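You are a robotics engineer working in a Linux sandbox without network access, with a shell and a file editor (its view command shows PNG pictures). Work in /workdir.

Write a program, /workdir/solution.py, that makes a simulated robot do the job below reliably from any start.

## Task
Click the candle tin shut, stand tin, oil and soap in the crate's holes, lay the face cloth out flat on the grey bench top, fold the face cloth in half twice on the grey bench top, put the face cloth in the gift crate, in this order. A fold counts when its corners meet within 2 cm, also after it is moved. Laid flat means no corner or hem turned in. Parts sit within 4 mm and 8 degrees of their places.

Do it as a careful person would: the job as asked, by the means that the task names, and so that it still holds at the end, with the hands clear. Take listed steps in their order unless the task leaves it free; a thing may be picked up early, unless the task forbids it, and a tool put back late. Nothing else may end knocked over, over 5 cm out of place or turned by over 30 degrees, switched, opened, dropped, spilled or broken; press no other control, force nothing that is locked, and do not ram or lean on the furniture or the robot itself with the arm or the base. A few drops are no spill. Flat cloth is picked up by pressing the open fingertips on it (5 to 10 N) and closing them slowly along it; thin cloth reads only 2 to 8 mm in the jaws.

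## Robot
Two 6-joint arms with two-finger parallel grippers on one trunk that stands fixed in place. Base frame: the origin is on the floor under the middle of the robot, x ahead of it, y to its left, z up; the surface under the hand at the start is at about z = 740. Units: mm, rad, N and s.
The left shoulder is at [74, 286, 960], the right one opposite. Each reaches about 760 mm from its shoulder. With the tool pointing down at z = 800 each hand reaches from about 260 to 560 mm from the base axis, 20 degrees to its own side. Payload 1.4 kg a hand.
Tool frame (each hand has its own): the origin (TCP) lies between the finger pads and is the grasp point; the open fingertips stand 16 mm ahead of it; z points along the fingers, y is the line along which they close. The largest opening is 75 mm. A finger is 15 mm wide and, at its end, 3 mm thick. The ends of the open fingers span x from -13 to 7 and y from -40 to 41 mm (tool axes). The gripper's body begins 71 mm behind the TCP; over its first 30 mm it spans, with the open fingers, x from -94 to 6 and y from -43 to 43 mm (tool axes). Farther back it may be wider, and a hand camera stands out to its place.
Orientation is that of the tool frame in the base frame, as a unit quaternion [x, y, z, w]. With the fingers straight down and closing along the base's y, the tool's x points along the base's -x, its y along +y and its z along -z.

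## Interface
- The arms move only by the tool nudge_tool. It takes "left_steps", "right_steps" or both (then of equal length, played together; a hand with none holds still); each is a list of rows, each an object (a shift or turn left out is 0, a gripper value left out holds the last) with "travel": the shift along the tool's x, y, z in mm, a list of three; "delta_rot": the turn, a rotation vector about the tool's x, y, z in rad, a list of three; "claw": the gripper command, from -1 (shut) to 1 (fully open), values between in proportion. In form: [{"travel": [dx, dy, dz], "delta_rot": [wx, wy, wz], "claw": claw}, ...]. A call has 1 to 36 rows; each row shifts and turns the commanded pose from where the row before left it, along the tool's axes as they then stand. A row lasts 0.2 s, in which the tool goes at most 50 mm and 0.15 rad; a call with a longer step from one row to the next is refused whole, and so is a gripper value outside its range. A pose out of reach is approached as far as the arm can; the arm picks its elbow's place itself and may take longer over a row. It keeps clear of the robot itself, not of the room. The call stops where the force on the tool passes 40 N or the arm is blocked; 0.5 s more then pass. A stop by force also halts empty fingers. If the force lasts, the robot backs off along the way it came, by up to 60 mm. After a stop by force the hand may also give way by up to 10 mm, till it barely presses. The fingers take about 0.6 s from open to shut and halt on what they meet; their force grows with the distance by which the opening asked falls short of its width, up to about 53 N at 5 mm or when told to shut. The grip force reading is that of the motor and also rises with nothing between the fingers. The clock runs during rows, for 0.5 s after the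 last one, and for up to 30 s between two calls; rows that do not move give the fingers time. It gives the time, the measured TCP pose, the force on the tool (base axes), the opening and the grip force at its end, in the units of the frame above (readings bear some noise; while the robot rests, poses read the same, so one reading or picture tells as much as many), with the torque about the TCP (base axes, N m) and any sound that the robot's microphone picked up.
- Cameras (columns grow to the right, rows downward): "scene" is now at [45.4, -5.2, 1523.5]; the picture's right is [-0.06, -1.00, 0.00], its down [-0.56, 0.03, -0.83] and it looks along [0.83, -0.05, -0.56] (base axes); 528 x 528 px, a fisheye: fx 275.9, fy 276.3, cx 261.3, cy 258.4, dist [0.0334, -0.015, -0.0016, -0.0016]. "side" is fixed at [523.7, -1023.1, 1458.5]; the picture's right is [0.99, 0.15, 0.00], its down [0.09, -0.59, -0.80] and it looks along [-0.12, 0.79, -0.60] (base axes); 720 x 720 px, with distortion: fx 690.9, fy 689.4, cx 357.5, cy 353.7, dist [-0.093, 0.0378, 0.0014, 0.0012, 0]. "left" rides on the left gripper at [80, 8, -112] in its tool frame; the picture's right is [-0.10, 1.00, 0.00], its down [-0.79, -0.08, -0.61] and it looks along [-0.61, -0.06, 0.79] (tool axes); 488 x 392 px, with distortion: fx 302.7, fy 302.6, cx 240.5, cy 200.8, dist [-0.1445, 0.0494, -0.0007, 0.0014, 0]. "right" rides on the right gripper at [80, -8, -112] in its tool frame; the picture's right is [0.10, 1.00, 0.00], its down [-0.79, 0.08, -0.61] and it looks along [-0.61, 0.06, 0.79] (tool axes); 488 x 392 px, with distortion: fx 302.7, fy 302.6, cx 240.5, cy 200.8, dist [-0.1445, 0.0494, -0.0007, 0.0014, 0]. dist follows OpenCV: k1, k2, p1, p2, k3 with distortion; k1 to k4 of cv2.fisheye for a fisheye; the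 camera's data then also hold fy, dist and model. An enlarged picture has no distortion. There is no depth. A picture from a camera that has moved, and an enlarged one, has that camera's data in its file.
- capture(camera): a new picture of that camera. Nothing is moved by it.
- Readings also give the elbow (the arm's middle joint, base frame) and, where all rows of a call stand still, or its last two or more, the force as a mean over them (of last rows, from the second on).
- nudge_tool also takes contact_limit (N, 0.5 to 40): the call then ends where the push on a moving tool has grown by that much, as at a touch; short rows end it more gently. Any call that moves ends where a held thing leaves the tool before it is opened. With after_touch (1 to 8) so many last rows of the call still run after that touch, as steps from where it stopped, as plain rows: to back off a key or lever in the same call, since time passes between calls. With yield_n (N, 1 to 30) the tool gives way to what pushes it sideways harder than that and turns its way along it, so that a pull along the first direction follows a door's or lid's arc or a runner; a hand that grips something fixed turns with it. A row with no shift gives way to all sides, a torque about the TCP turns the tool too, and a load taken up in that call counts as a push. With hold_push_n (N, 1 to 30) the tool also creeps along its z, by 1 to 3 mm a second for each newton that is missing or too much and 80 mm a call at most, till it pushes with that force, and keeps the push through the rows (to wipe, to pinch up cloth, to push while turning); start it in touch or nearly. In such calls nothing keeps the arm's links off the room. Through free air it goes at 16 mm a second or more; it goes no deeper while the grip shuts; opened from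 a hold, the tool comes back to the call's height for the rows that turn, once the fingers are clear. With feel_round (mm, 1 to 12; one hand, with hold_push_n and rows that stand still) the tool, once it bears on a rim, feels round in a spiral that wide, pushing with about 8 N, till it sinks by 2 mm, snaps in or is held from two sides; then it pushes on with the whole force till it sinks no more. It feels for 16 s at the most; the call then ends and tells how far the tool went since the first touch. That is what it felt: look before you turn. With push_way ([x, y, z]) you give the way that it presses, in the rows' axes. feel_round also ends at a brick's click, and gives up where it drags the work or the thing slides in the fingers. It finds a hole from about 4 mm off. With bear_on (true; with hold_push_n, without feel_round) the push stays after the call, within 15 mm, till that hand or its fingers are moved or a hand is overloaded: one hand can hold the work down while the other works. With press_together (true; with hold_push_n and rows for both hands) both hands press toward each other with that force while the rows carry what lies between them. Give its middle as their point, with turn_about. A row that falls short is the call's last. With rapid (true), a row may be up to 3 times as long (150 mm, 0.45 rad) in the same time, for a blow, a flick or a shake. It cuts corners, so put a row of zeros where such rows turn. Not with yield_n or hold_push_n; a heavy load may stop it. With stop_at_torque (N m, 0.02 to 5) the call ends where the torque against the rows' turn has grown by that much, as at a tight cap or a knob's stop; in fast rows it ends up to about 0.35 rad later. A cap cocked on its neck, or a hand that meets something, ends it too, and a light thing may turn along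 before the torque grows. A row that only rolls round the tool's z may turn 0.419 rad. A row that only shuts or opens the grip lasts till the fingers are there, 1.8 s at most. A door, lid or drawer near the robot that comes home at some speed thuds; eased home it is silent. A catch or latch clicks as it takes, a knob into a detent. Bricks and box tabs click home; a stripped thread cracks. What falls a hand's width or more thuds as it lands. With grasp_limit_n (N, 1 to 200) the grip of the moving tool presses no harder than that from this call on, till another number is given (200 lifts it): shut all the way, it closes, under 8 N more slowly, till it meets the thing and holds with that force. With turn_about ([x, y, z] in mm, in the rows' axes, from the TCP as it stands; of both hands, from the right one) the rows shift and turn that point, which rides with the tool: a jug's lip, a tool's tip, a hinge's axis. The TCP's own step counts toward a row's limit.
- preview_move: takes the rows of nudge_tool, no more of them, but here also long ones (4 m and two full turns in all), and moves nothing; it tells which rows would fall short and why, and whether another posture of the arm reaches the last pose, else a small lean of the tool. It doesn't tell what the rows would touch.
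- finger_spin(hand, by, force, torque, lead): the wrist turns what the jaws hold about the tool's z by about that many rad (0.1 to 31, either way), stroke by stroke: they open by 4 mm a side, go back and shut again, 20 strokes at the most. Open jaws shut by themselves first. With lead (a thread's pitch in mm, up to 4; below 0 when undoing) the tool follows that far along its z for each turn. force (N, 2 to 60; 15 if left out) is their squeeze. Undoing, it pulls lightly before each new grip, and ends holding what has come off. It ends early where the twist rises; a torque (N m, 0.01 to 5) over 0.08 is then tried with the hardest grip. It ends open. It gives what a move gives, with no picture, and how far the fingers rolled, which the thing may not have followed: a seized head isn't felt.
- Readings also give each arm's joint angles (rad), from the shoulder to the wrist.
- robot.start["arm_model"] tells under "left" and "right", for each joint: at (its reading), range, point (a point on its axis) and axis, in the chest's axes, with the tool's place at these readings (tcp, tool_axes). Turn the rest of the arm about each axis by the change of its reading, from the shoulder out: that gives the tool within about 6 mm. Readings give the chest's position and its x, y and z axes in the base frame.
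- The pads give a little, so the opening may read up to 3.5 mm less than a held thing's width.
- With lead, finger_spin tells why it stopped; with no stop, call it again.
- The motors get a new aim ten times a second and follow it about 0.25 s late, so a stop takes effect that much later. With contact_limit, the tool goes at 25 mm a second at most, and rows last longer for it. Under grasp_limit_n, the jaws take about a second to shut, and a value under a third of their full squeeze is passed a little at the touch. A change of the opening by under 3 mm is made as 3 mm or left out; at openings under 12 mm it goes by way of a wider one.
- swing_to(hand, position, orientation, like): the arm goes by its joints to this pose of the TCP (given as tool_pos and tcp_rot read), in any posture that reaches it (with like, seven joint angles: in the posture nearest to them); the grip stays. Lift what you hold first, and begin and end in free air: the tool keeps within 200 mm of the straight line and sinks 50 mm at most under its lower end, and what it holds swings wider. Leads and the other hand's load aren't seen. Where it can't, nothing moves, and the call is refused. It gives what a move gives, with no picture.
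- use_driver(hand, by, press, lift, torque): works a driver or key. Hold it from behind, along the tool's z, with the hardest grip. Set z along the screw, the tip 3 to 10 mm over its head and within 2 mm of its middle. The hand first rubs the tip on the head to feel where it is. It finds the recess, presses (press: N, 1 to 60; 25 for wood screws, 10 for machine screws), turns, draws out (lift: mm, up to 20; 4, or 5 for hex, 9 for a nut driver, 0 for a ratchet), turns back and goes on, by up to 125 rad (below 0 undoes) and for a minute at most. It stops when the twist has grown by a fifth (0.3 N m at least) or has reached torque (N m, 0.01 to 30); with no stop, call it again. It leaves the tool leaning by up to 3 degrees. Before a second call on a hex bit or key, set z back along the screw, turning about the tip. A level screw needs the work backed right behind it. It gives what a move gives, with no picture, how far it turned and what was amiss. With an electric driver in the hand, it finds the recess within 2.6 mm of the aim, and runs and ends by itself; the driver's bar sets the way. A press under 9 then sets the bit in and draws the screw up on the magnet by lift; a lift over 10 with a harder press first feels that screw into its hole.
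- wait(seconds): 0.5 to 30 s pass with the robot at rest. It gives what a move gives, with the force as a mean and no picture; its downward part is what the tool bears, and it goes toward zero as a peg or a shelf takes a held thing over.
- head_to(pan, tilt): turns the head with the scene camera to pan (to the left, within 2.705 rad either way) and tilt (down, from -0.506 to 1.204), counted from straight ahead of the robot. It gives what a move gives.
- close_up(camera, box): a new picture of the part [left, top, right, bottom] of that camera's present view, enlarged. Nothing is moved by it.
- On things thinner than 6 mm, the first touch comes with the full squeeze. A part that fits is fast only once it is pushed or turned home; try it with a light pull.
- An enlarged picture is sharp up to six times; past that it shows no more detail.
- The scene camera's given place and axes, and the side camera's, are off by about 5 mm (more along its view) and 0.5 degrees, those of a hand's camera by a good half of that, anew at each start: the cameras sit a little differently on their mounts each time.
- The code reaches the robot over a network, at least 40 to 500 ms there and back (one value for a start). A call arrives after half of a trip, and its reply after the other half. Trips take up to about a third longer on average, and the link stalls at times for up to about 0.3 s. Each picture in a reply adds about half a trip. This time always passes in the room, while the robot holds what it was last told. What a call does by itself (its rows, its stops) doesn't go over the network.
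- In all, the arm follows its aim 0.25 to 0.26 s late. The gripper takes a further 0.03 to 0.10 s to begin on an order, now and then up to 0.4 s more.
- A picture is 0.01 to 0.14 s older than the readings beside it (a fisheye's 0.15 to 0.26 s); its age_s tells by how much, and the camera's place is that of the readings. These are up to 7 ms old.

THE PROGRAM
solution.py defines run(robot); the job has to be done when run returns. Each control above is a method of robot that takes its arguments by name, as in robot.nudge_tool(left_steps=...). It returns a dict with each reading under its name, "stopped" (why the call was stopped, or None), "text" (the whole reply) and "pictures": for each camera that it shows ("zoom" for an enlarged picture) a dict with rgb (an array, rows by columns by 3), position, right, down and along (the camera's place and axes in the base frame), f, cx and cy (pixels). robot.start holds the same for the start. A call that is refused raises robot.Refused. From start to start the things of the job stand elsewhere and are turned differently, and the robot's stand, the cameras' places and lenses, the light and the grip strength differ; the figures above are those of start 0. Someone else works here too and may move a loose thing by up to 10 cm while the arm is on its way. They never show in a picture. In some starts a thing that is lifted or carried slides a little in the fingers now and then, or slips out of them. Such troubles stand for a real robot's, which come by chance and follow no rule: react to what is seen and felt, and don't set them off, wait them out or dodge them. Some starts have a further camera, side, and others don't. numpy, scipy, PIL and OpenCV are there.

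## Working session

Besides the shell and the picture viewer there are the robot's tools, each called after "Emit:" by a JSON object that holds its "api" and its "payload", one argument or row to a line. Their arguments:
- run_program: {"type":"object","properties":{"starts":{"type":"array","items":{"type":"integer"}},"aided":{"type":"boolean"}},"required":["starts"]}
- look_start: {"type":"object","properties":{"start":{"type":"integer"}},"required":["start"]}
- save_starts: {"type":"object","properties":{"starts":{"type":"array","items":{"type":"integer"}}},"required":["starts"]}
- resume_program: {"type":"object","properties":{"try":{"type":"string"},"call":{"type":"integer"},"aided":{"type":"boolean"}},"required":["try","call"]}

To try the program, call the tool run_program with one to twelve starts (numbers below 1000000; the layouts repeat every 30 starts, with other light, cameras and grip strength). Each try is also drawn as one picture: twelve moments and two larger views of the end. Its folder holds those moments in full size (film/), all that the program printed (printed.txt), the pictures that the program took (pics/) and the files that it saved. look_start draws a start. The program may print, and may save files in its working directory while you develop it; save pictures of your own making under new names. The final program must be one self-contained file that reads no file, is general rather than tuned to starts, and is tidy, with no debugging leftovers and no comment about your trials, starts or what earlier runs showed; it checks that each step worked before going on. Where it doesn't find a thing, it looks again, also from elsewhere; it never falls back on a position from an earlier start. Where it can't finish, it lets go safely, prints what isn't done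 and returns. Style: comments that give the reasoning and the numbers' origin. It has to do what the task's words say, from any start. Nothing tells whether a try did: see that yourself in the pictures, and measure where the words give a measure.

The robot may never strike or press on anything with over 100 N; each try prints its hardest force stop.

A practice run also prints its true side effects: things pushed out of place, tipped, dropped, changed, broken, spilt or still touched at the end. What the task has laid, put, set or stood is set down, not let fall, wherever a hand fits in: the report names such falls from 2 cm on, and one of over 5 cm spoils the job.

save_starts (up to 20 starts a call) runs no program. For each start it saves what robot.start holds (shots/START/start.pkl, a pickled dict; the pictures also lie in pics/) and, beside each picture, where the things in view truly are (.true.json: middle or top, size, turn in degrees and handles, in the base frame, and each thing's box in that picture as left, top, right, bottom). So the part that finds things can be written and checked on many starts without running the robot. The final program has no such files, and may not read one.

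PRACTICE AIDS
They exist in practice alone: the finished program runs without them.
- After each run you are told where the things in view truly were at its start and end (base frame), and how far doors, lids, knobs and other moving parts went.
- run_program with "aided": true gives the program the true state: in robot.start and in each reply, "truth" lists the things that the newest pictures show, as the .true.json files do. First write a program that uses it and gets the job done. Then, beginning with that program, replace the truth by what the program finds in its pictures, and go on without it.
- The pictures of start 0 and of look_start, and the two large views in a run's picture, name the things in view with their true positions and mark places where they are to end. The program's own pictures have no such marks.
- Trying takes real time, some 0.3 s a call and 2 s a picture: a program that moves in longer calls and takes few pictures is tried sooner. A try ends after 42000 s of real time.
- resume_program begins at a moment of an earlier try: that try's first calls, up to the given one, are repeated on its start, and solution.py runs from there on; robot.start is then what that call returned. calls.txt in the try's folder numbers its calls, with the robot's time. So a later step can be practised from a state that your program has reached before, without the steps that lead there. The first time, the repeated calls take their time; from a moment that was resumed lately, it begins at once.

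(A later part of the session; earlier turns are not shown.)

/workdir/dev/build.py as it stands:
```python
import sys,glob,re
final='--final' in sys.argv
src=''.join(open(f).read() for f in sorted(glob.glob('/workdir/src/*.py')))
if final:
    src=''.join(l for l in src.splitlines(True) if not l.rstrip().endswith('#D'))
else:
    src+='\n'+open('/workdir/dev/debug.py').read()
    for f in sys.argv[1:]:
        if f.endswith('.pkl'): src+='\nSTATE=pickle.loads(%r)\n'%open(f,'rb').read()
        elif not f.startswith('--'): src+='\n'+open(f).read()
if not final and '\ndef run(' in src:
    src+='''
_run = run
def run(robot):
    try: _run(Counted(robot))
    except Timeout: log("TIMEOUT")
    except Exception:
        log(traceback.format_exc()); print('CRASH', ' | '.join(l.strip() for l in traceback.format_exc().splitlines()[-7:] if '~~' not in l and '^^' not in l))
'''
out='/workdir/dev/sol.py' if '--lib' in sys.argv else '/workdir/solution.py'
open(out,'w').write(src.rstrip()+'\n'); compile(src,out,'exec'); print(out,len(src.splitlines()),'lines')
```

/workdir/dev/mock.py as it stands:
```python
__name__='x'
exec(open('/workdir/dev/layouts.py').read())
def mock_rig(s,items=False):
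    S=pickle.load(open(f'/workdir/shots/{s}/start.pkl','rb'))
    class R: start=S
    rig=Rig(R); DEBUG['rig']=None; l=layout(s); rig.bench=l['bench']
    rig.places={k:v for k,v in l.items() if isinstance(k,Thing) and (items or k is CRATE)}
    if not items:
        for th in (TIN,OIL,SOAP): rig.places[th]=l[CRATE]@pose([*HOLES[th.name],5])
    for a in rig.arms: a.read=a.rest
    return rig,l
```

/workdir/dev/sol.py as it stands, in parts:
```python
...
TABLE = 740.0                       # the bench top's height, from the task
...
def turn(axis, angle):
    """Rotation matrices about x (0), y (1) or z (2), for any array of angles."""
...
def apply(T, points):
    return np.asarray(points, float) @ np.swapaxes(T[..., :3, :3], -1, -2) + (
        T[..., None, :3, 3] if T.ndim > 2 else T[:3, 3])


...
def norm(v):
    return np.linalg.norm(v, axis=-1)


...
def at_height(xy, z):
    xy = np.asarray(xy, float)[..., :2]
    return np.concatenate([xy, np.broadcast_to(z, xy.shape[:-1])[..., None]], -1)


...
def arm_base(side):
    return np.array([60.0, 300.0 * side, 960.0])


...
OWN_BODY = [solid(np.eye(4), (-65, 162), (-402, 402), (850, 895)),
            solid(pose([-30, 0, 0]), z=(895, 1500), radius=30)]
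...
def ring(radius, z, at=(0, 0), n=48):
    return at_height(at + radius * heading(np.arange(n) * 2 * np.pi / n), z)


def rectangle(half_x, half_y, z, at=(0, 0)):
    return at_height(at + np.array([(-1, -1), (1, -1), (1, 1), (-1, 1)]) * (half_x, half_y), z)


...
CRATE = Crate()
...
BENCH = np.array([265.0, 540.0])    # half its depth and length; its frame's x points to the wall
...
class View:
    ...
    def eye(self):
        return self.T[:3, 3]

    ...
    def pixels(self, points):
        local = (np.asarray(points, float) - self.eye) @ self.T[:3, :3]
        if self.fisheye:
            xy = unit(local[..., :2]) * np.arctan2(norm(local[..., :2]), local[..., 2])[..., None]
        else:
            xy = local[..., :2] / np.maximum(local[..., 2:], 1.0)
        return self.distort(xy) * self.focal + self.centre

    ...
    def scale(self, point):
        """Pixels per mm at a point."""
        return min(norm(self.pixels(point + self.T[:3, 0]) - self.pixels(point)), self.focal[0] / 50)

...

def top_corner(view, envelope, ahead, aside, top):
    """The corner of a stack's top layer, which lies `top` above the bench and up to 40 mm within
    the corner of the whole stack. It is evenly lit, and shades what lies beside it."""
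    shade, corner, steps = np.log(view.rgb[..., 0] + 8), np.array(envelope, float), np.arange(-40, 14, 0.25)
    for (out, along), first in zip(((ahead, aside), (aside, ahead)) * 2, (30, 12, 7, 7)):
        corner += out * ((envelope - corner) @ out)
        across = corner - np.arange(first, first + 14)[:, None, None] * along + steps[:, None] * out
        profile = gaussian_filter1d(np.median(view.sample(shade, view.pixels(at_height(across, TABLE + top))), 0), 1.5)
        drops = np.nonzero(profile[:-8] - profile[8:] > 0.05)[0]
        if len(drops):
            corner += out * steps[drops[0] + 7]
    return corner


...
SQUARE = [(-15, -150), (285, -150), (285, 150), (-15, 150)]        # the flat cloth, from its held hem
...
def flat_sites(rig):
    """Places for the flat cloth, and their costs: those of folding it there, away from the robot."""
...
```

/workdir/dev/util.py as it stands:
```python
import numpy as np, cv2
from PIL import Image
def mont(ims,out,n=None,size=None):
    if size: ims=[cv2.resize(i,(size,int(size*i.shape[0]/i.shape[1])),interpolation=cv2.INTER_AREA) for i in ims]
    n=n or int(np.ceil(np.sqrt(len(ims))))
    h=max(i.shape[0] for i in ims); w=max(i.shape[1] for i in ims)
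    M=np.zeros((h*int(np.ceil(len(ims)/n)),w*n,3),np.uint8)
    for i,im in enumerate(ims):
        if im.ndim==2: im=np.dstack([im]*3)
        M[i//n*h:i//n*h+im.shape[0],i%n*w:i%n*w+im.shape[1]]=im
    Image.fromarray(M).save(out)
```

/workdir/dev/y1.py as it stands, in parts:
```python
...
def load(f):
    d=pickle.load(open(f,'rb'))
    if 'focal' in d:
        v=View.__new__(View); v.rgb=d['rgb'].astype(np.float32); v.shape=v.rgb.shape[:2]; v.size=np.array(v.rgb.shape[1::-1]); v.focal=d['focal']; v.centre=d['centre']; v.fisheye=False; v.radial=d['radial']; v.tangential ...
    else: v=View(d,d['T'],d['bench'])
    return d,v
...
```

View /workdir/dev/m1.png

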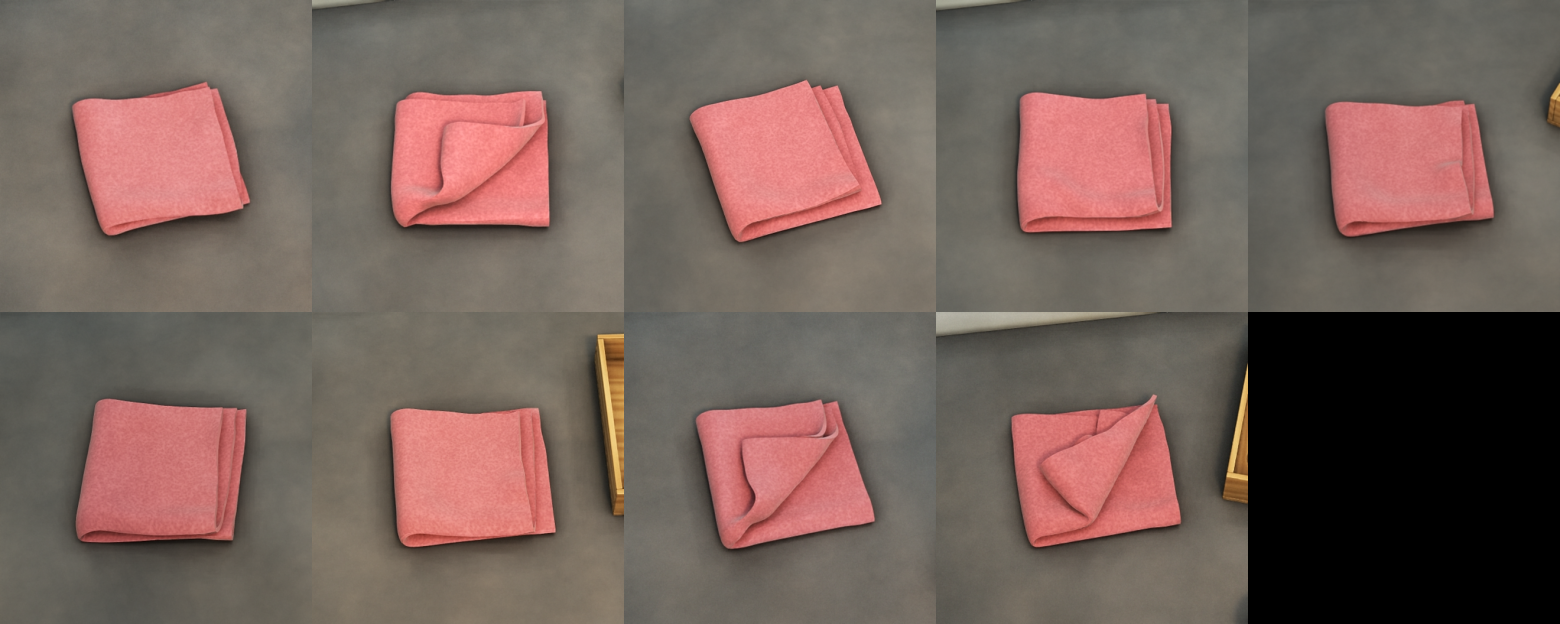

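```bash
cd /workdir; sed -n '1571,1593p;1727,1744p' runs/024_start4/solution.py; grep -h "VAR\|f2 .*side\|carry" runs/024_start{10,17,22,14}/log.txt | tail -14 | cut -c1-200; cat dev/y6.py | head -40; cat dev/t7.py
```

```text
def plan_flip(rig, edge, goal, pinches, inset, short, level, lean=0.0, creep=0.0, peak=0.4):
    """Lifts an edge over to a goal. Both are frames whose x points along the carry."""
    opening = pinches[0].opening
    start, site = edge @ pose([inset + creep * opening / 2, 0, 0]), goal @ pose([-short, 0, 0])
    span = norm(site[:2, 3] - start[:2, 3])
    lift = [(0.1 * span, 30), (0.28 * span, 0.72 * peak * span), (0.5 * span, peak * span)]
    lay = [(-0.28 * span, 0.72 * peak * span + level / 2, 0, -lean / 2), (-0.1 * span, level + 25, 0, -lean), (0, level, 0, -lean)]
    return plan_carry(rig, start, pinches, lift, site[None], np.zeros(1), lay, 0.0, creep)


def edge_frame(left, right):
    return standing((left + right) / 2, bearing(left - right) - QUARTER)


def plan_first_fold(rig, corners, aside=0.0, skew=0.0, opening=36.0, inset=13.0, short=30.0, level=18.0, **options):
    """`corners` run anticlockwise from the left end of the hem that is taken."""
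    a, b, c, d = corners
    half = norm(a - b) / 2 - 16
    pinches = [Pinch((0, y * half), (0, y * half), tilted_along(0), opening) for y in (1, -1)]
    goal = edge_frame(d, c) @ pose([0, aside, 0], turn(2, skew))
    return plan_flip(rig, edge_frame(a, b), goal, pinches, inset, short, level, **options)


def go(rig,cy,F,order,name,*args):
    log_carry(cy); DEBUG['frame']=(F,order,name); DEBUG['arms']=sorted(cy.holds,key=lambda a:-a.side); trace(rig,'before')
    try: cy.run(*args); o=look_at_cloth(rig); trace(rig,'after')
    finally: del DEBUG['frame']
    return o
def fold1(rig,o,drift=(12,3,4),**P):
    Q=near_first(o); a,b,c,d=Q; cy=plan_first_fold(rig,Q,**P)
    C=true_corners(rig); idx=[int(np.argmin(norm(C[:,:2]-q))) for q in Q]; ia,ib,ic,id_=idx
    log('outline err',ints(Q-C[idx,:2])); F=edge_frame(d,c); o=go(rig,cy,F,idx,'f1',drift)
    C=apply(inv(F),true_corners(rig)); log('RES1',P,'L',ints(C[ia]-C[id_]),'R',ints(C[ib]-C[ic]),'sides',ints(o.sides))
    return o,cy.site[:2,0],idx
def axes_frame(p,axes): return pose(at_height(p,740),np.array([np.r_[axes[0],0],np.r_[axes[1],0],UP]).T)
def fold2(rig,o,way,idx,side,drift=(12,0,4),release=44.,**P):
    ia,ib,ic,id_=idx; order=[ic,ib,ia,id_] if side>0 else [id_,ia,ib,ic]; ends=strip_ends(o,way,side)
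    cy=plan_second_fold(rig,ends,**P); axes=[cy.site[:2,0],cy.site[:2,1]*np.sign(cy.site[:2,1]@way)]
    F=axes_frame(ends[2],axes); log('ends',ints(apply(inv(F),at_height(ends,740))[:,:2])); o=go(rig,cy,F,order,'f2',drift,release)
    log('RES2',P,*stack(rig,order,axes),'sides',ints(o.sides))
    return o,order,axes
  55.9 carry [('right', [0.0, 0.0])] [ 397.2 -181.3  740. ] [63.1  0. ] -> [ 318.6 -164.2  740. ] [67.2  0. ] 0.53 rows 66
  98.2 carry [('right', [-90.0, 0.0]), ('left', [180.0, 0.0])] [418.2 -66.4 740. ] [142.8   0. ] -> [559.4   6.8 740. ] [-177.5    0. ] 0.74 rows 48
 134.5 carry [('right', [-90.0, 0.0]), ('left', [-90.0, 0.0])] [551.3 -16.9 740. ] [175.5   0. ] -> [563.2  29.  740. ] [176.4   0. ] 0.62 rows 53
 172.0 carry [('left', [90.0, 0.0]), ('right', [90.0, 14.0])] [321.9  53.6 740. ] [-6.2  0. ] -> [545.2  20.3 740. ] [-7.3  0. ] 0.10 rows 16
 205.3 carry [('left', [90.0, 29.0])] [545.6 155.1 740. ] [-99.5   0. ] -> [519.3 -54.6 740. ] [-97.3   0. ] 0.20 rows 15
 232.1 carry [('left', [90.0, 14.0])] [526.3  30.2 740. ] [-100.    0.] -> [452.7  60.7 740. ] [-117.9    0. ] 0.20 rows 30
 261.0 carry [('left', [90.0, 0.0])] [459.2  81.8 740. ] [-114.9    0. ] -> [471.2  59.2 740. ] [-133.    0.] 0.15 rows 28
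  60.7 carry [('right', [0.0, 0.0])] [ 471.6 -120.3  740. ] [78.3  0. ] -> [ 316.  -173.4  740. ] [69.5  0. ] 0.58 rows 63
 101.7 carry [('right', [180.0, 0.0]), ('left', [-90.0, 0.0])] [400.5 -71.2 740. ] [144.   0.] -> [556.1  34.6 740. ] [177.   0.] 0.70 rows 48
 141.4 carry [('right', [-90.0, 0.0]), ('left', [180.0, 0.0])] [554.9  24.6 740. ] [169.   0.] -> [560.5  24.7 740. ] [-177.4    0. ] 0.96 rows 53
 187.4 carry [('right', [-90.0, 0.0]), ('left', [-90.0, 0.0])] [566.   20.3 740. ] [-179.8    0. ] -> [556.1  34.6 740. ] [177.   0.] 0.70 rows 54
 229.7 carry [('left', [90.0, 0.0]), ('right', [90.0, 0.0])] [315.6  55.1 740. ] [-4.6  0. ] -> [538.9  26.7 740. ] [-6.5  0. ] 0.00 rows 16
 260.6 carry [('left', [90.0, 29.0])] [560.2 157.2 740. ] [-98.   0.] -> [535.6 -49.4 740. ] [-97.1   0. ] 0.20 rows 15
 290.7 carry [('left', [90.0, 14.0])] [524.4  39.5 740. ] [-97.2   0. ] -> [481.   47.1 740. ] [-131.4    0. ] 0.17 rows 30
import re,ast,glob,sys,numpy as np
np.set_printoptions(precision=0,suppress=True,linewidth=200)
def blocks(run,name):
    out=[]
    for r in sorted(glob.glob('/workdir/runs/%s_start*'%run)):
        var=None
        for l in open(r+'/log.txt'):
            if 'VAR' in l: var=l[7:].strip()
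            m=re.match(r'\s*(\S+)\s+T %s (\w+) (\[.*?\]) (\[\[.*?\]\]) ?(\[\[.*?\]\])?'%name,l)
            if m:
                if m[2]=='before': out.append({'run':r.split('start')[1],'var':var,'t':m[1]})
                out[-1][m[2]]=[np.array(ast.literal_eval(x),float) if x else None for x in m.groups()[2:]]
            if ' within ' in l and out: out[-1]['within']=float(l.split()[2])
    return out
if __name__=='__main__':
  for b in blocks(sys.argv[1],'f2'):
    if 'taut' not in b or 'after' not in b: continue
    B,T,L,A=[b[k][1][:,:2] for k in ('before','taut','laid','after')]; tips=b['laid'][2][0]; tt=b['taut'][2][0]
    print(b['run'],b['var'][-5:-1],'w',b['taut'][0],'within %.0f'%b['within'],'shove',T[0]-B[0],'later',A[0]-T[0],'L4-tips taut',T[3]-tt[:2],'after',A[3]-tips[:2],'L4-env',A[3]-A[:2].max(0),'L3-L4',B[2]-B[3],A[2]-A[3],'L2-L1',B[1]-B[0],A[1]-A[0])
exec(open('/workdir/dev/mock.py').read())
log=lambda *a:0
for s in range(30):
    out=[]
    for items in (True,False):
        rig,l=mock_rig(s,items)
        try:
            sites,costs=flat_sites(rig); out.append('%s %.1f'%(apply(sites[0],(135,0,0))[:2].round(),costs[0]))
        except Trouble: out.append('none')
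    print(s,out,'crate',fmt(rig.places[CRATE]),'bay',apply(rig.places[CRATE],BAY)[:2].round(),'edge %.0f'%apply(rig.bench,(-265,0,0))[0])
```

```bash
cd /workdir; cat dev/y1.py | head -12; cat > dev/z1.py <<'E'
import sys,glob; exec(open('/workdir/dev/y1.py').read().split('if __name__')[0])
from util import mont
ims=[]
for f in sorted(glob.glob('/workdir/runs/%s_*/dbg/*q_down.pkl'%sys.argv[1])):
    v,P=load(f); C=P['C']; out=np.array([P['u'],P['w']]); env,top=P['envelope'],P['top']
    if not len(C): continue
    C=C[np.argsort(C[:,2])]
    c=v.pixels(at_height(env-15*out.sum(0),TABLE+15)); s=v.scale(at_height(env,TABLE+15)); k=300/(110*s)
    M=np.array([[k,0,150-k*c[0]],[0,k,150-k*c[1]]]); im=cv2.warpAffine(P['rgb'],M,(300,300))
    for p,col in zip(list(C)+[at_height(env,TABLE+10),at_height(top,TABLE+22)],[(0,0,255),(0,255,0),(255,255,0),(255,255,255),(0,255,255),(0,0,0)]):
        cv2.circle(im,tuple(int(x) for x in M@np.r_[v.pixels(p),1]),3,col,1)
    cv2.putText(im,'%s sp %.0f'%(f.split('start')[1][:2],norm(C[:,None,:2]-C[:,:2]).max()),(3,14),0,.5,(255,255,255))
    ims.append(im); print(f.split('start')[1][:10],'env err',out@env-(C[:,:2]@out.T).max(0),'top err',out@(top-C[3,:2]),'env-top',out@(env-top),'true',(C[:,:2]@out.T).max(0)-out@C[3,:2],'eye',out@(v.eye[:2]-env),round(v.eye[2]-TABLE))
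mont(ims,'/workdir/dev/m1.png',6,260)
E
python3 dev/build.py --lib; python3 dev/z1.py 033
```

```text
import sys,glob,pickle; sys.path.insert(0,'/workdir/dev')
from sol import *
def load(f):
    d=pickle.load(open(f,'rb'))
    if 'focal' in d:
        v=View.__new__(View); v.rgb=d['rgb'].astype(np.float32); v.shape=v.rgb.shape[:2]; v.size=np.array(v.rgb.shape[1::-1]); v.focal=d['focal']; v.centre=d['centre']; v.fisheye=False; v.radial=d['radial']; v.tangential=d['tangential']; v.T=d['T']; v.bench=d['bench']; v.screens=[]
    else: v=View(d,d['T'],d['bench'])
    return d,v
if __name__=='__main__':
  for r in sorted(glob.glob('/workdir/runs/026_start*')):
    A=sorted(glob.glob(r+'/dbg/*.pkl'))
    for i,a in enumerate(A):
/workdir/dev/sol.py 2746 linesTraceback (most recent call last):
  File "/workdir/dev/z1.py", line 5, in <module>
    v,P=load(f); C=P['C']; out=np.array([P['u'],P['w']]); env,top=P['envelope'],P['top']
                   ~^^^^^
TypeError: 'View' object is not subscriptable
```

View /workdir/dev/m1.png

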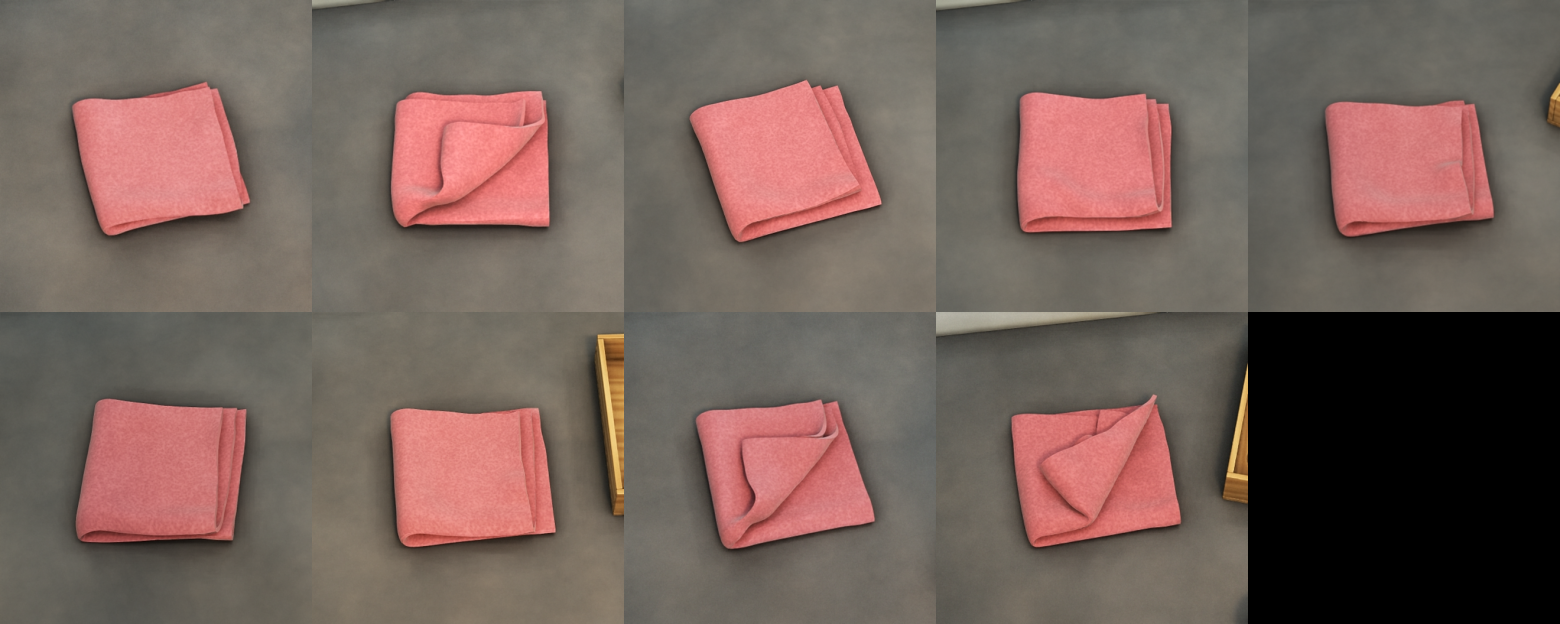

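```bash
cd /workdir; sed -i 's/v,P=load(f)/P,v=load(f)/' dev/z1.py; python3 dev/z1.py 033
```

```text
33/dbg/029 env err [-0.4 -2.2] top err [-2.6 -3.4] env-top [24.8  7. ] true [22.6  5.8] eye [ 0.4 -3.9] 250
35/dbg/026 env err [-0.3 -3. ] top err [-1. -0.] env-top [29. -3.] true [28.3  0. ] eye [-5.1  6.5] 247
35/dbg/031 env err [-7.1  2.1] top err [-3.2  2.8] env-top [17.5 -0.7] true [21.4  0. ] eye [-5.4  9.2] 245
36/dbg/027 env err [-3.4 -1.1] top err [-20.8  19.6] env-top [18.7  1.5] true [ 1.4 22.2] eye [-2.4 -4.1] 249
36/dbg/032 env err [-14.2   2.8] top err [-27.3   3.3] env-top [29.5 -0.5] true [16.4  0. ] eye [4.7 7.3] 239
44/dbg/039 env err [ 0.1 -7.9] top err [-2.8 -7.5] env-top [12.3  7.5] true [9.3 7.9] eye [-2.   4.2] 251
44/dbg/044 env err [ 4.1 -0.5] top err [-0.8 -1.7] env-top [14.3  1.2] true [9.4 0. ] eye [-7.6  0.5] 252
47/dbg/025 env err [-1.2 -7.9] top err [-2.2 -6.6] env-top [ 9.5 11. ] true [ 8.5 12.4] eye [-4.2  1.3] 245
47/dbg/041 env err [-0.1 -7.5] top err [-2.9 -7.8] env-top [17.8  9.5] true [14.9  9.2] eye [3.  4.5] 248
47/dbg/046 env err [4.  5.1] top err [1.7 4.1] env-top [13.3  1. ] true [11.  0.] eye [  4.7 -16.5] 248
50/dbg/038 env err [-1.7 -0.1] top err [-3.3 -2.3] env-top [25.5 11.3] true [23.9  9.1] eye [-2.  -0.4] 247
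50/dbg/043 env err [-5.6 33.3] top err [ 3.4 -1.4] env-top [ 0.3 34.7] true [9.2 0. ] eye [ -5.9 -12.7] 252
52/dbg/025 env err [-1.8 -5.7] top err [-2.5 -3.6] env-top [18.5  4.5] true [17.8  6.5] eye [-2.3  3.6] 254
67/dbg/026 env err [-0.9 -1.8] top err [-3.1  0.8] env-top [14.   3.7] true [11.8  6.4] eye [-8.8 -0.5] 245
67/dbg/031 env err [-1.  -2.4] top err [-2.4 -4.1] env-top [15.   1.7] true [13.6  0. ] eye [-6.7  2.1] 247
67/dbg/036 env err [ 7.1 -1.5] top err [-1.2 -2.7] env-top [17.8  1.3] true [9.5 0. ] eye [-4.8  5.4] 248
70/dbg/025 env err [-3.8 -2.4] top err [-3.3 -3.5] env-top [8.5 6.3] true [9.  5.2] eye [-3.5 -5.8] 250
70/dbg/030 env err [-2.1 -3.7] top err [-4.2 -4. ] env-top [9.  2.8] true [7.  2.4] eye [  2.8 -13.7] 250
```

View /workdir/dev/m1.png

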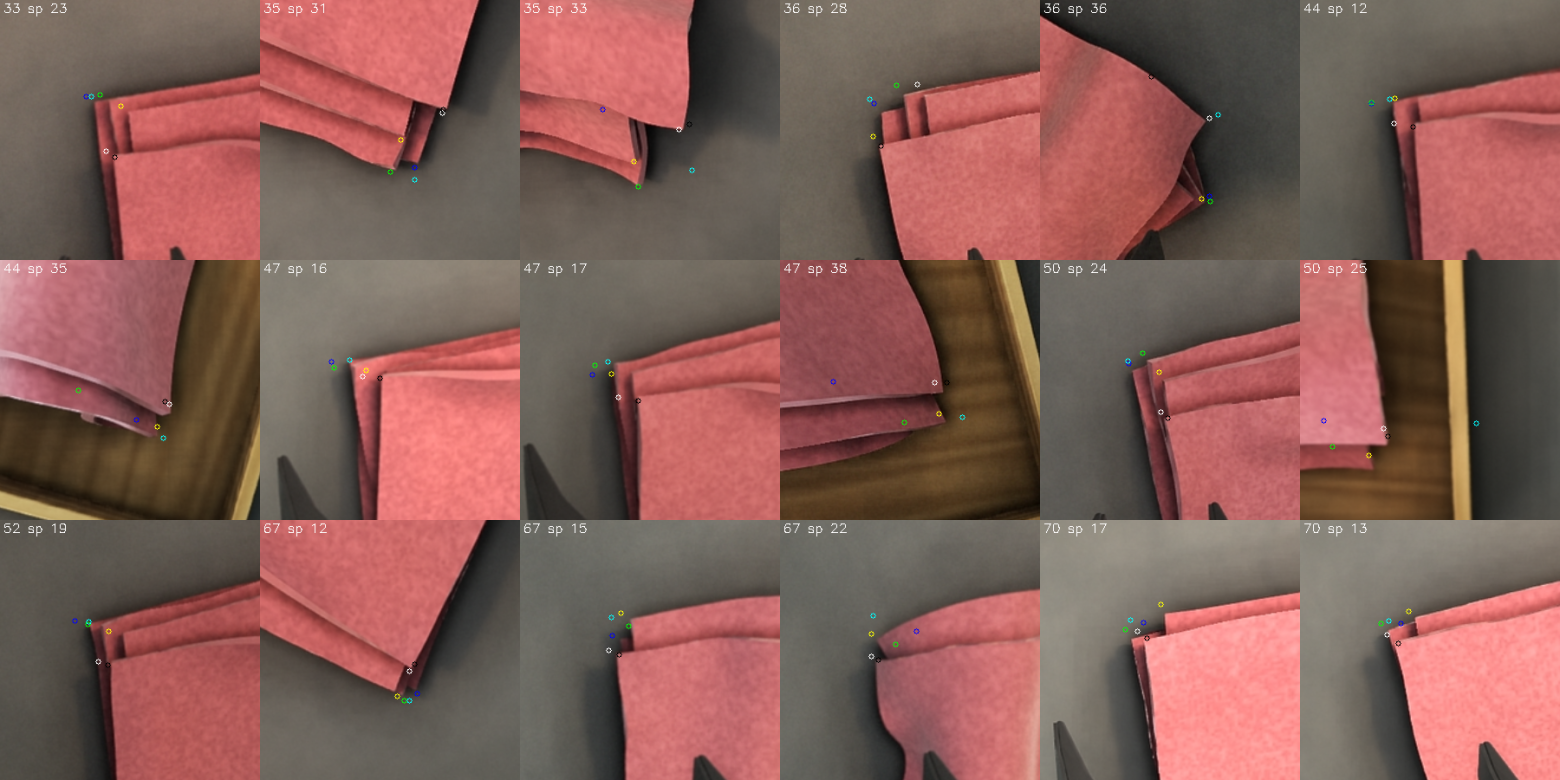

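```bash
cd /workdir; cat dev/mock.py; python3 dev/t7.py
```

```text
__name__='x'
exec(open('/workdir/dev/layouts.py').read())
def mock_rig(s,items=False):
    S=pickle.load(open(f'/workdir/shots/{s}/start.pkl','rb'))
    class R: start=S
    rig=Rig(R); DEBUG['rig']=None; l=layout(s); rig.bench=l['bench']
    rig.places={k:v for k,v in l.items() if isinstance(k,Thing) and (items or k is CRATE)}
    if not items:
        for th in (TIN,OIL,SOAP): rig.places[th]=l[CRATE]@pose([*HOLES[th.name],5])
    for a in rig.arms: a.read=a.rest
    return rig,l
0 ['[478. 150.] 2.3', '[486. 156.] 2.1'] crate [ 620. -352.  740.] [7. 0.] bay [ 582. -357.] edge 308
1 ['[486. 206.] 2.2', '[486. 206.] 2.2'] crate [ 603. -375.  740.] [-71.   0.] bay [ 591. -339.] edge 308
2 ['[484. 199.] 2.4', '[401. 197.] 0.7'] crate [ 543. -141.  740.] [-102.    0.] bay [ 551. -104.] edge 208
3 ['[387. 191.] 0.5', '[387. 191.] 0.5'] crate [ 523. -332.  740.] [133.   0.] bay [ 549. -360.] edge 208
4 ['[433. 167.] 1.2', '[433. 167.] 1.2'] crate [ 538. -335.  740.] [-97.   0.] bay [ 543. -297.] edge 258
5 ['[393. 170.] 0.5', '[393. 170.] 0.5'] crate [ 512. -389.  740.] [166.   0.] bay [ 549. -398.] edge 158
6 ['[393. 170.] 0.5', '[393. 170.] 0.5'] crate [ 502. -373.  740.] [-63.   0.] bay [ 485. -339.] edge 158
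7 ['[407. 188.] 0.6', '[396. 177.] 0.5'] crate [ 533. -356.  740.] [69.  0.] bay [ 519. -391.] edge 208
8 ['[362. 203.] 1.3', '[362. 203.] 1.3'] crate [655. -33. 740.] [141.   0.] bay [685. -57.] edge 254
9 ['[483. 167.] 2.2', '[483. 167.] 2.2'] crate [ 667. -478.  740.] [14.  0.] bay [ 630. -487.] edge 308
10 ['[395. 177.] 0.4', '[395. 177.] 0.4'] crate [ 518. -389.  740.] [179.   0.] bay [ 556. -390.] edge 208
11 ['[436. 170.] 1.2', '[436. 170.] 1.2'] crate [ 565. -396.  740.] [24.  0.] bay [ 530. -411.] edge 258
12 ['[493. 289.] 3.9', '[482. 200.] 2.5'] crate [627. -98. 740.] [-155.    0.] bay [661. -82.] edge 308
13 ['[478. 212.] 2.5', '[483. 151.] 2.2'] crate [ 630. -238.  740.] [-126.    0.] bay [ 652. -207.] edge 308
14 ['[399. 183.] 0.3', '[399. 183.] 0.3'] crate [ 546. -365.  740.] [52.  0.] bay [ 523. -395.] edge 208
15 ['[395. 177.] 0.4', '[395. 177.] 0.4'] crate [ 551. -474.  740.] [-104.    0.] bay [ 560. -437.] edge 208
16 ['[430. 241.] 1.7', '[403. 177.] 0.4'] crate [ 533. -294.  740.] [22.  0.] bay [ 498. -308.] edge 208
17 ['[436. 156.] 1.1', '[436. 156.] 1.1'] crate [ 605. -410.  740.] [138.   0.] bay [ 633. -435.] edge 258
18 ['none', 'none'] crate [679.  15. 740.] [-157.    0.] bay [714.  30.] edge 254
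19 ['none', 'none'] crate [550. 306. 740.] [-58.   0.] bay [530. 338.] edge 218
20 ['[436. 170.] 1.2', '[436. 170.] 1.2'] crate [ 568. -362.  740.] [131.   0.] bay [ 593. -391.] edge 258
21 ['[486. 156.] 2.1', '[486. 156.] 2.1'] crate [ 603. -408.  740.] [171.   0.] bay [ 641. -414.] edge 308
22 ['[395. 177.] 0.4', '[395. 177.] 0.4'] crate [ 535. -506.  740.] [41.  0.] bay [ 506. -531.] edge 208
23 ['[436. 156.] 1.1', '[436. 156.] 1.1'] crate [ 585. -407.  740.] [111.   0.] bay [ 599. -442.] edge 258
24 ['[448. 190.] 3.1', '[397. 162.] 0.6'] crate [711. -26. 740.] [-65.   0.] bay [695.   8.] edge 254
25 ['[486. 156.] 2.1', '[486. 156.] 2.1'] crate [ 601. -374.  740.] [-6.  0.] bay [ 563. -370.] edge 308
26 ['[486. 156.] 2.1', '[486. 156.] 2.1'] crate [ 654. -382.  740.] [142.   0.] bay [ 684. -405.] edge 308
27 ['[395. 167.] 0.6', '[394. 180.] 0.5'] crate [733. -42. 740.] [-77.   0.] bay [724.  -5.] edge 324
28 ['[380. 191.] 0.7', '[382. 168.] 0.6'] crate [ 485. -300.  740.] [-75.   0.] bay [ 475. -263.] edge 158
29 ['[395. 177.] 0.4', '[395. 177.] 0.4'] crate [ 542. -503.  740.] [-17.   0.] bay [ 506. -492.] edge 208
```

```bash
cd /workdir; cat > dev/z2.py <<'E'
exec(open('/workdir/dev/mock.py').read())
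from util import mont
def draw(rig,extra=(),note=''):
    im=np.full((300,390,3),255,np.uint8); P=lambda p:np.int32(np.c_[195-np.asarray(p)[:,1]/4.2,250-np.asarray(p)[:,0]/4.2])
    poly=lambda p,c:cv2.polylines(im,[P(p)],True,c,1,cv2.LINE_AA)
    poly(apply(rig.bench,rectangle(*BENCH,0)),(0,0,0))
    for s in (1,-1):
        for r in (490,630): poly(ring(r,0,arm_base(s)[:2]),(200,200,200))
    for x,y,yaw,a,b,*_ in rig.cloth: poly((x,y)+rectangle(a,b,0)[:,:2]@turn(2,yaw)[:2,:2].T,(255,120,120))
    for x,y,yaw,a,b,*_ in OWN_BODY: poly((x,y)+rectangle(a,b,0)[:,:2]@turn(2,yaw)[:2,:2].T,(90,90,90))
    for l in CRATE.lines: poly(apply(rig.places[CRATE],l),(160,110,0))
    for p,c in extra: poly(p,c)
    cv2.putText(im,note,(4,16),0,.55,(0,0,0)); return im
if __name__=='__main__':
  log=lambda *a:0; ims=[]
  for s in map(int,sys.argv[1:]):
    rig,l=mock_rig(s,False)
    try: sites,costs=flat_sites(rig); ex=[(apply(sites[0],at_height(SQUARE,0)),(0,0,255))]
    except Trouble: ex=[];costs=[99]
    ims.append(draw(rig,ex,'%d %.1f'%(s,costs[0])))
  mont(ims,'/workdir/dev/m1.png',4,390)
E
python3 dev/z2.py 2 8 12 18 19 24 26 27 0 1 9 22
```

```text
(no output)
```

View /workdir/dev/m1.png

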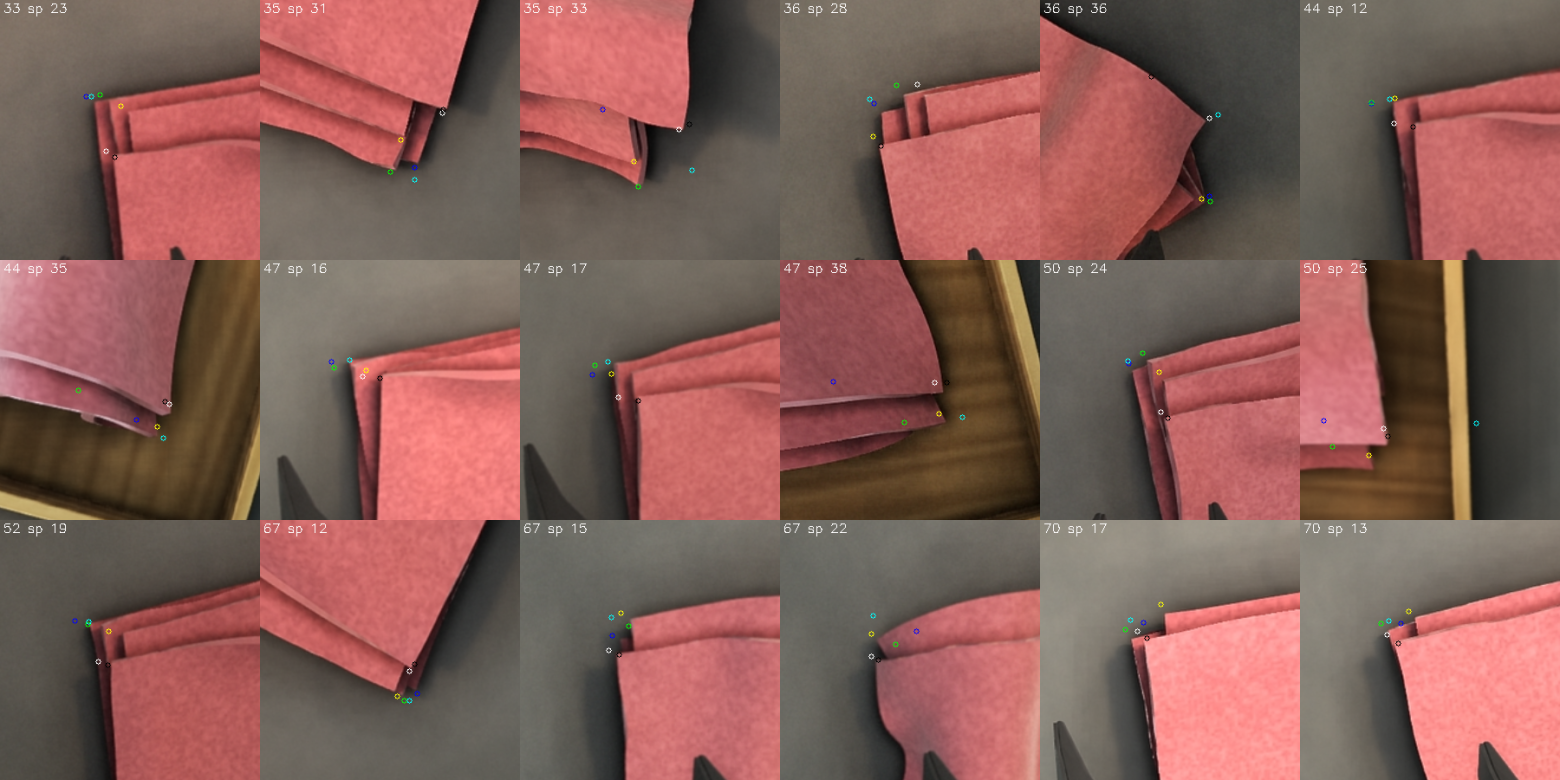

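```bash
cd /workdir; sed -i "s/^if __name__=='__main__':/if 'z2' in sys.argv[0]:/" dev/z2.py; python3 dev/z2.py 2 8 12 18 19 24 26 27 0 1 9 22
```

```text
Traceback (most recent call last):
  File "/workdir/dev/z2.py", line 14, in <module>
    if 'z2' in sys.argv[0]:
               ^^^
NameError: name 'sys' is not defined. Did you forget to import 'sys'?
```

View /workdir/dev/m1.png

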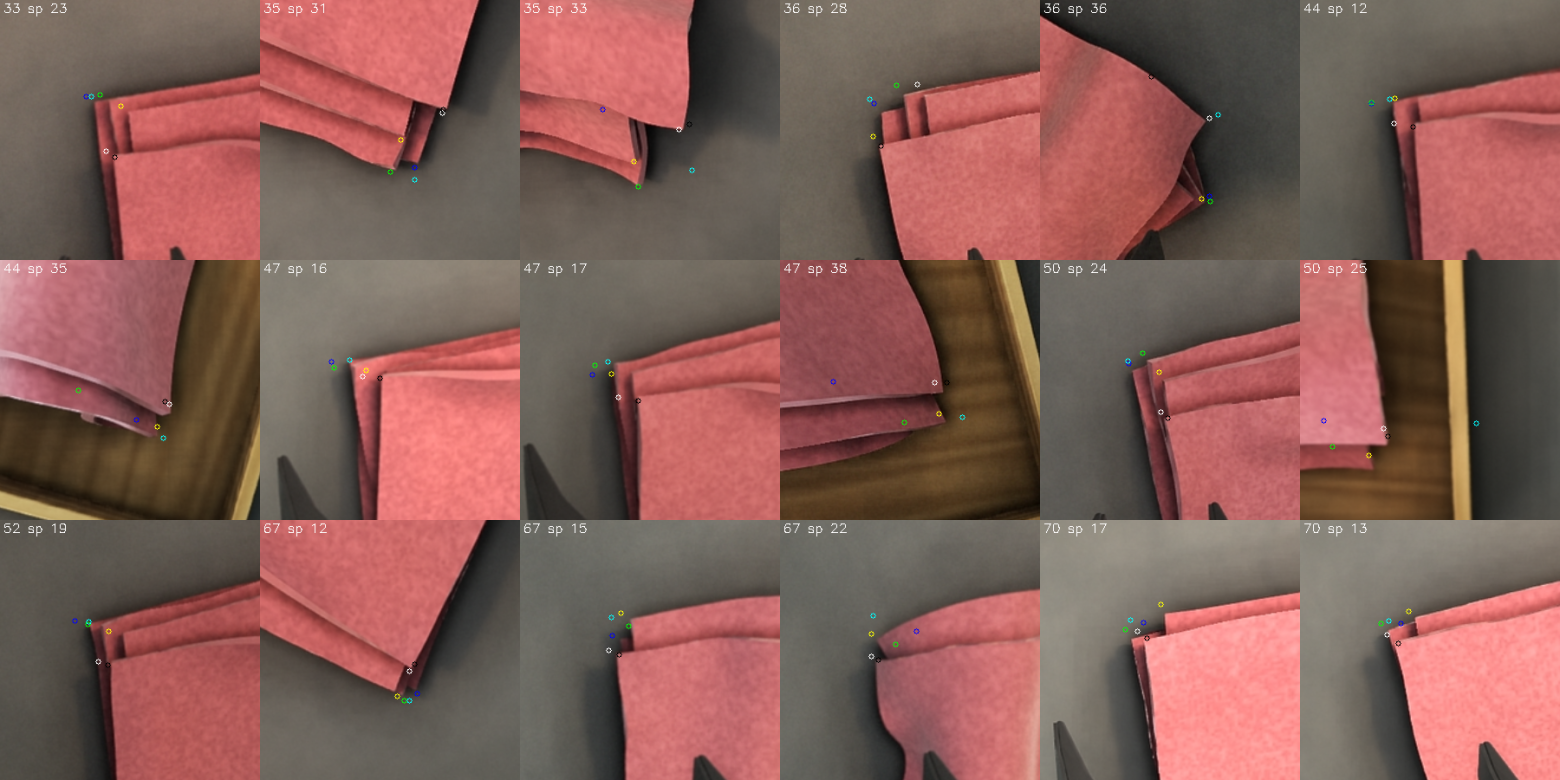

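```bash
cd /workdir; sed -i "1i import sys; sys.path.insert(0,'/workdir/dev')" dev/z2.py; python3 dev/z2.py 2 8 12 18 19 24 26 27 0 1 9 22 && ls -la dev/m1.png; cat dev/layouts.py | head -30
```

```text
-rw-r--r-- 1 agent agent 159347 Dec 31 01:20 dev/m1.png
exec(open('/workdir/dev/sol.py').read())
import json,glob
def truth_of(s):
    T={}
    for f in sorted(glob.glob(f'/workdir/shots/{s}/pics/*.true.json')):
        d=json.load(open(f)); d=d['things'] if isinstance(d,dict) else d
        for t in d: T[t['name']+('_top' if 'top' in t else '')]=t
    return T
def layout(s):
    T=truth_of(s); out={}
    b=T.get('grey bench top_top') or {3:dict(top=[473,0,740],yaw=-90),24:dict(top=[441,158,740],yaw=-45)}[s%30]; out['bench']=standing(b['top'],np.radians(b['yaw']+90))
    for k,th in (('gift crate',CRATE),('copper candle tin',OPEN_TIN),('bath oil bottle',OIL),('soap cube',SOAP),('copper tin lid',LID)):
        if k in T: out[th]=standing(T[k]['centre'],np.radians(T[k]['yaw']))
    out['cloth']=T['face cloth']; return out
def px(p): p=np.asarray(p)[...,:2]; return np.int32(np.stack([155-p[...,1]/5.2,215-p[...,0]/5.2],-1)*8)
def draw(l,s):
    im=np.full((235,310,3),255,np.uint8)
    def poly(P,c,fill=False):
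        (cv2.fillPoly(im,[px(P)],c,cv2.LINE_AA,3) if fill else cv2.polylines(im,[px(P)],True,c,1,cv2.LINE_AA,3))
    poly(apply(l['bench'],rectangle(*BENCH,0)),(215,215,215),True); poly(rectangle(113,402,0,(48,0)),(0,0,0))
    for sd in (1,-1): poly(ring(636,0,(60,300*sd)),(150,150,255)); poly(ring(490,0,(60,300*sd)),(200,200,255))
    for line in CRATE.lines: poly(apply(l[CRATE],line),(40,90,140))
    for th,c in ((OPEN_TIN,(0,60,200)),(LID,(0,150,255)),(OIL,(255,0,0)),(SOAP,(0,170,0))):
        if th in l: poly(ring(th.radius,0,l[th][:2,3]),c,True)
    C=np.array(l['cloth']['own_corners']); poly(ring(80,0,l['cloth']['centre'][:2]),(180,100,255)); poly(np.array([C[2],l['cloth']['centre']]),(180,0,255))
    cv2.putText(im,str(s),(3,16),0,.6,(0,0,0),1); return im,poly
if __name__=='__main__':
    ims=[draw(layout(s),s)[0] for s in range(30)]
    cv2.imwrite('/workdir/dev/m1.png',np.vstack([np.hstack(ims[i:i+5]) for i in range(0,30,5)]))
```

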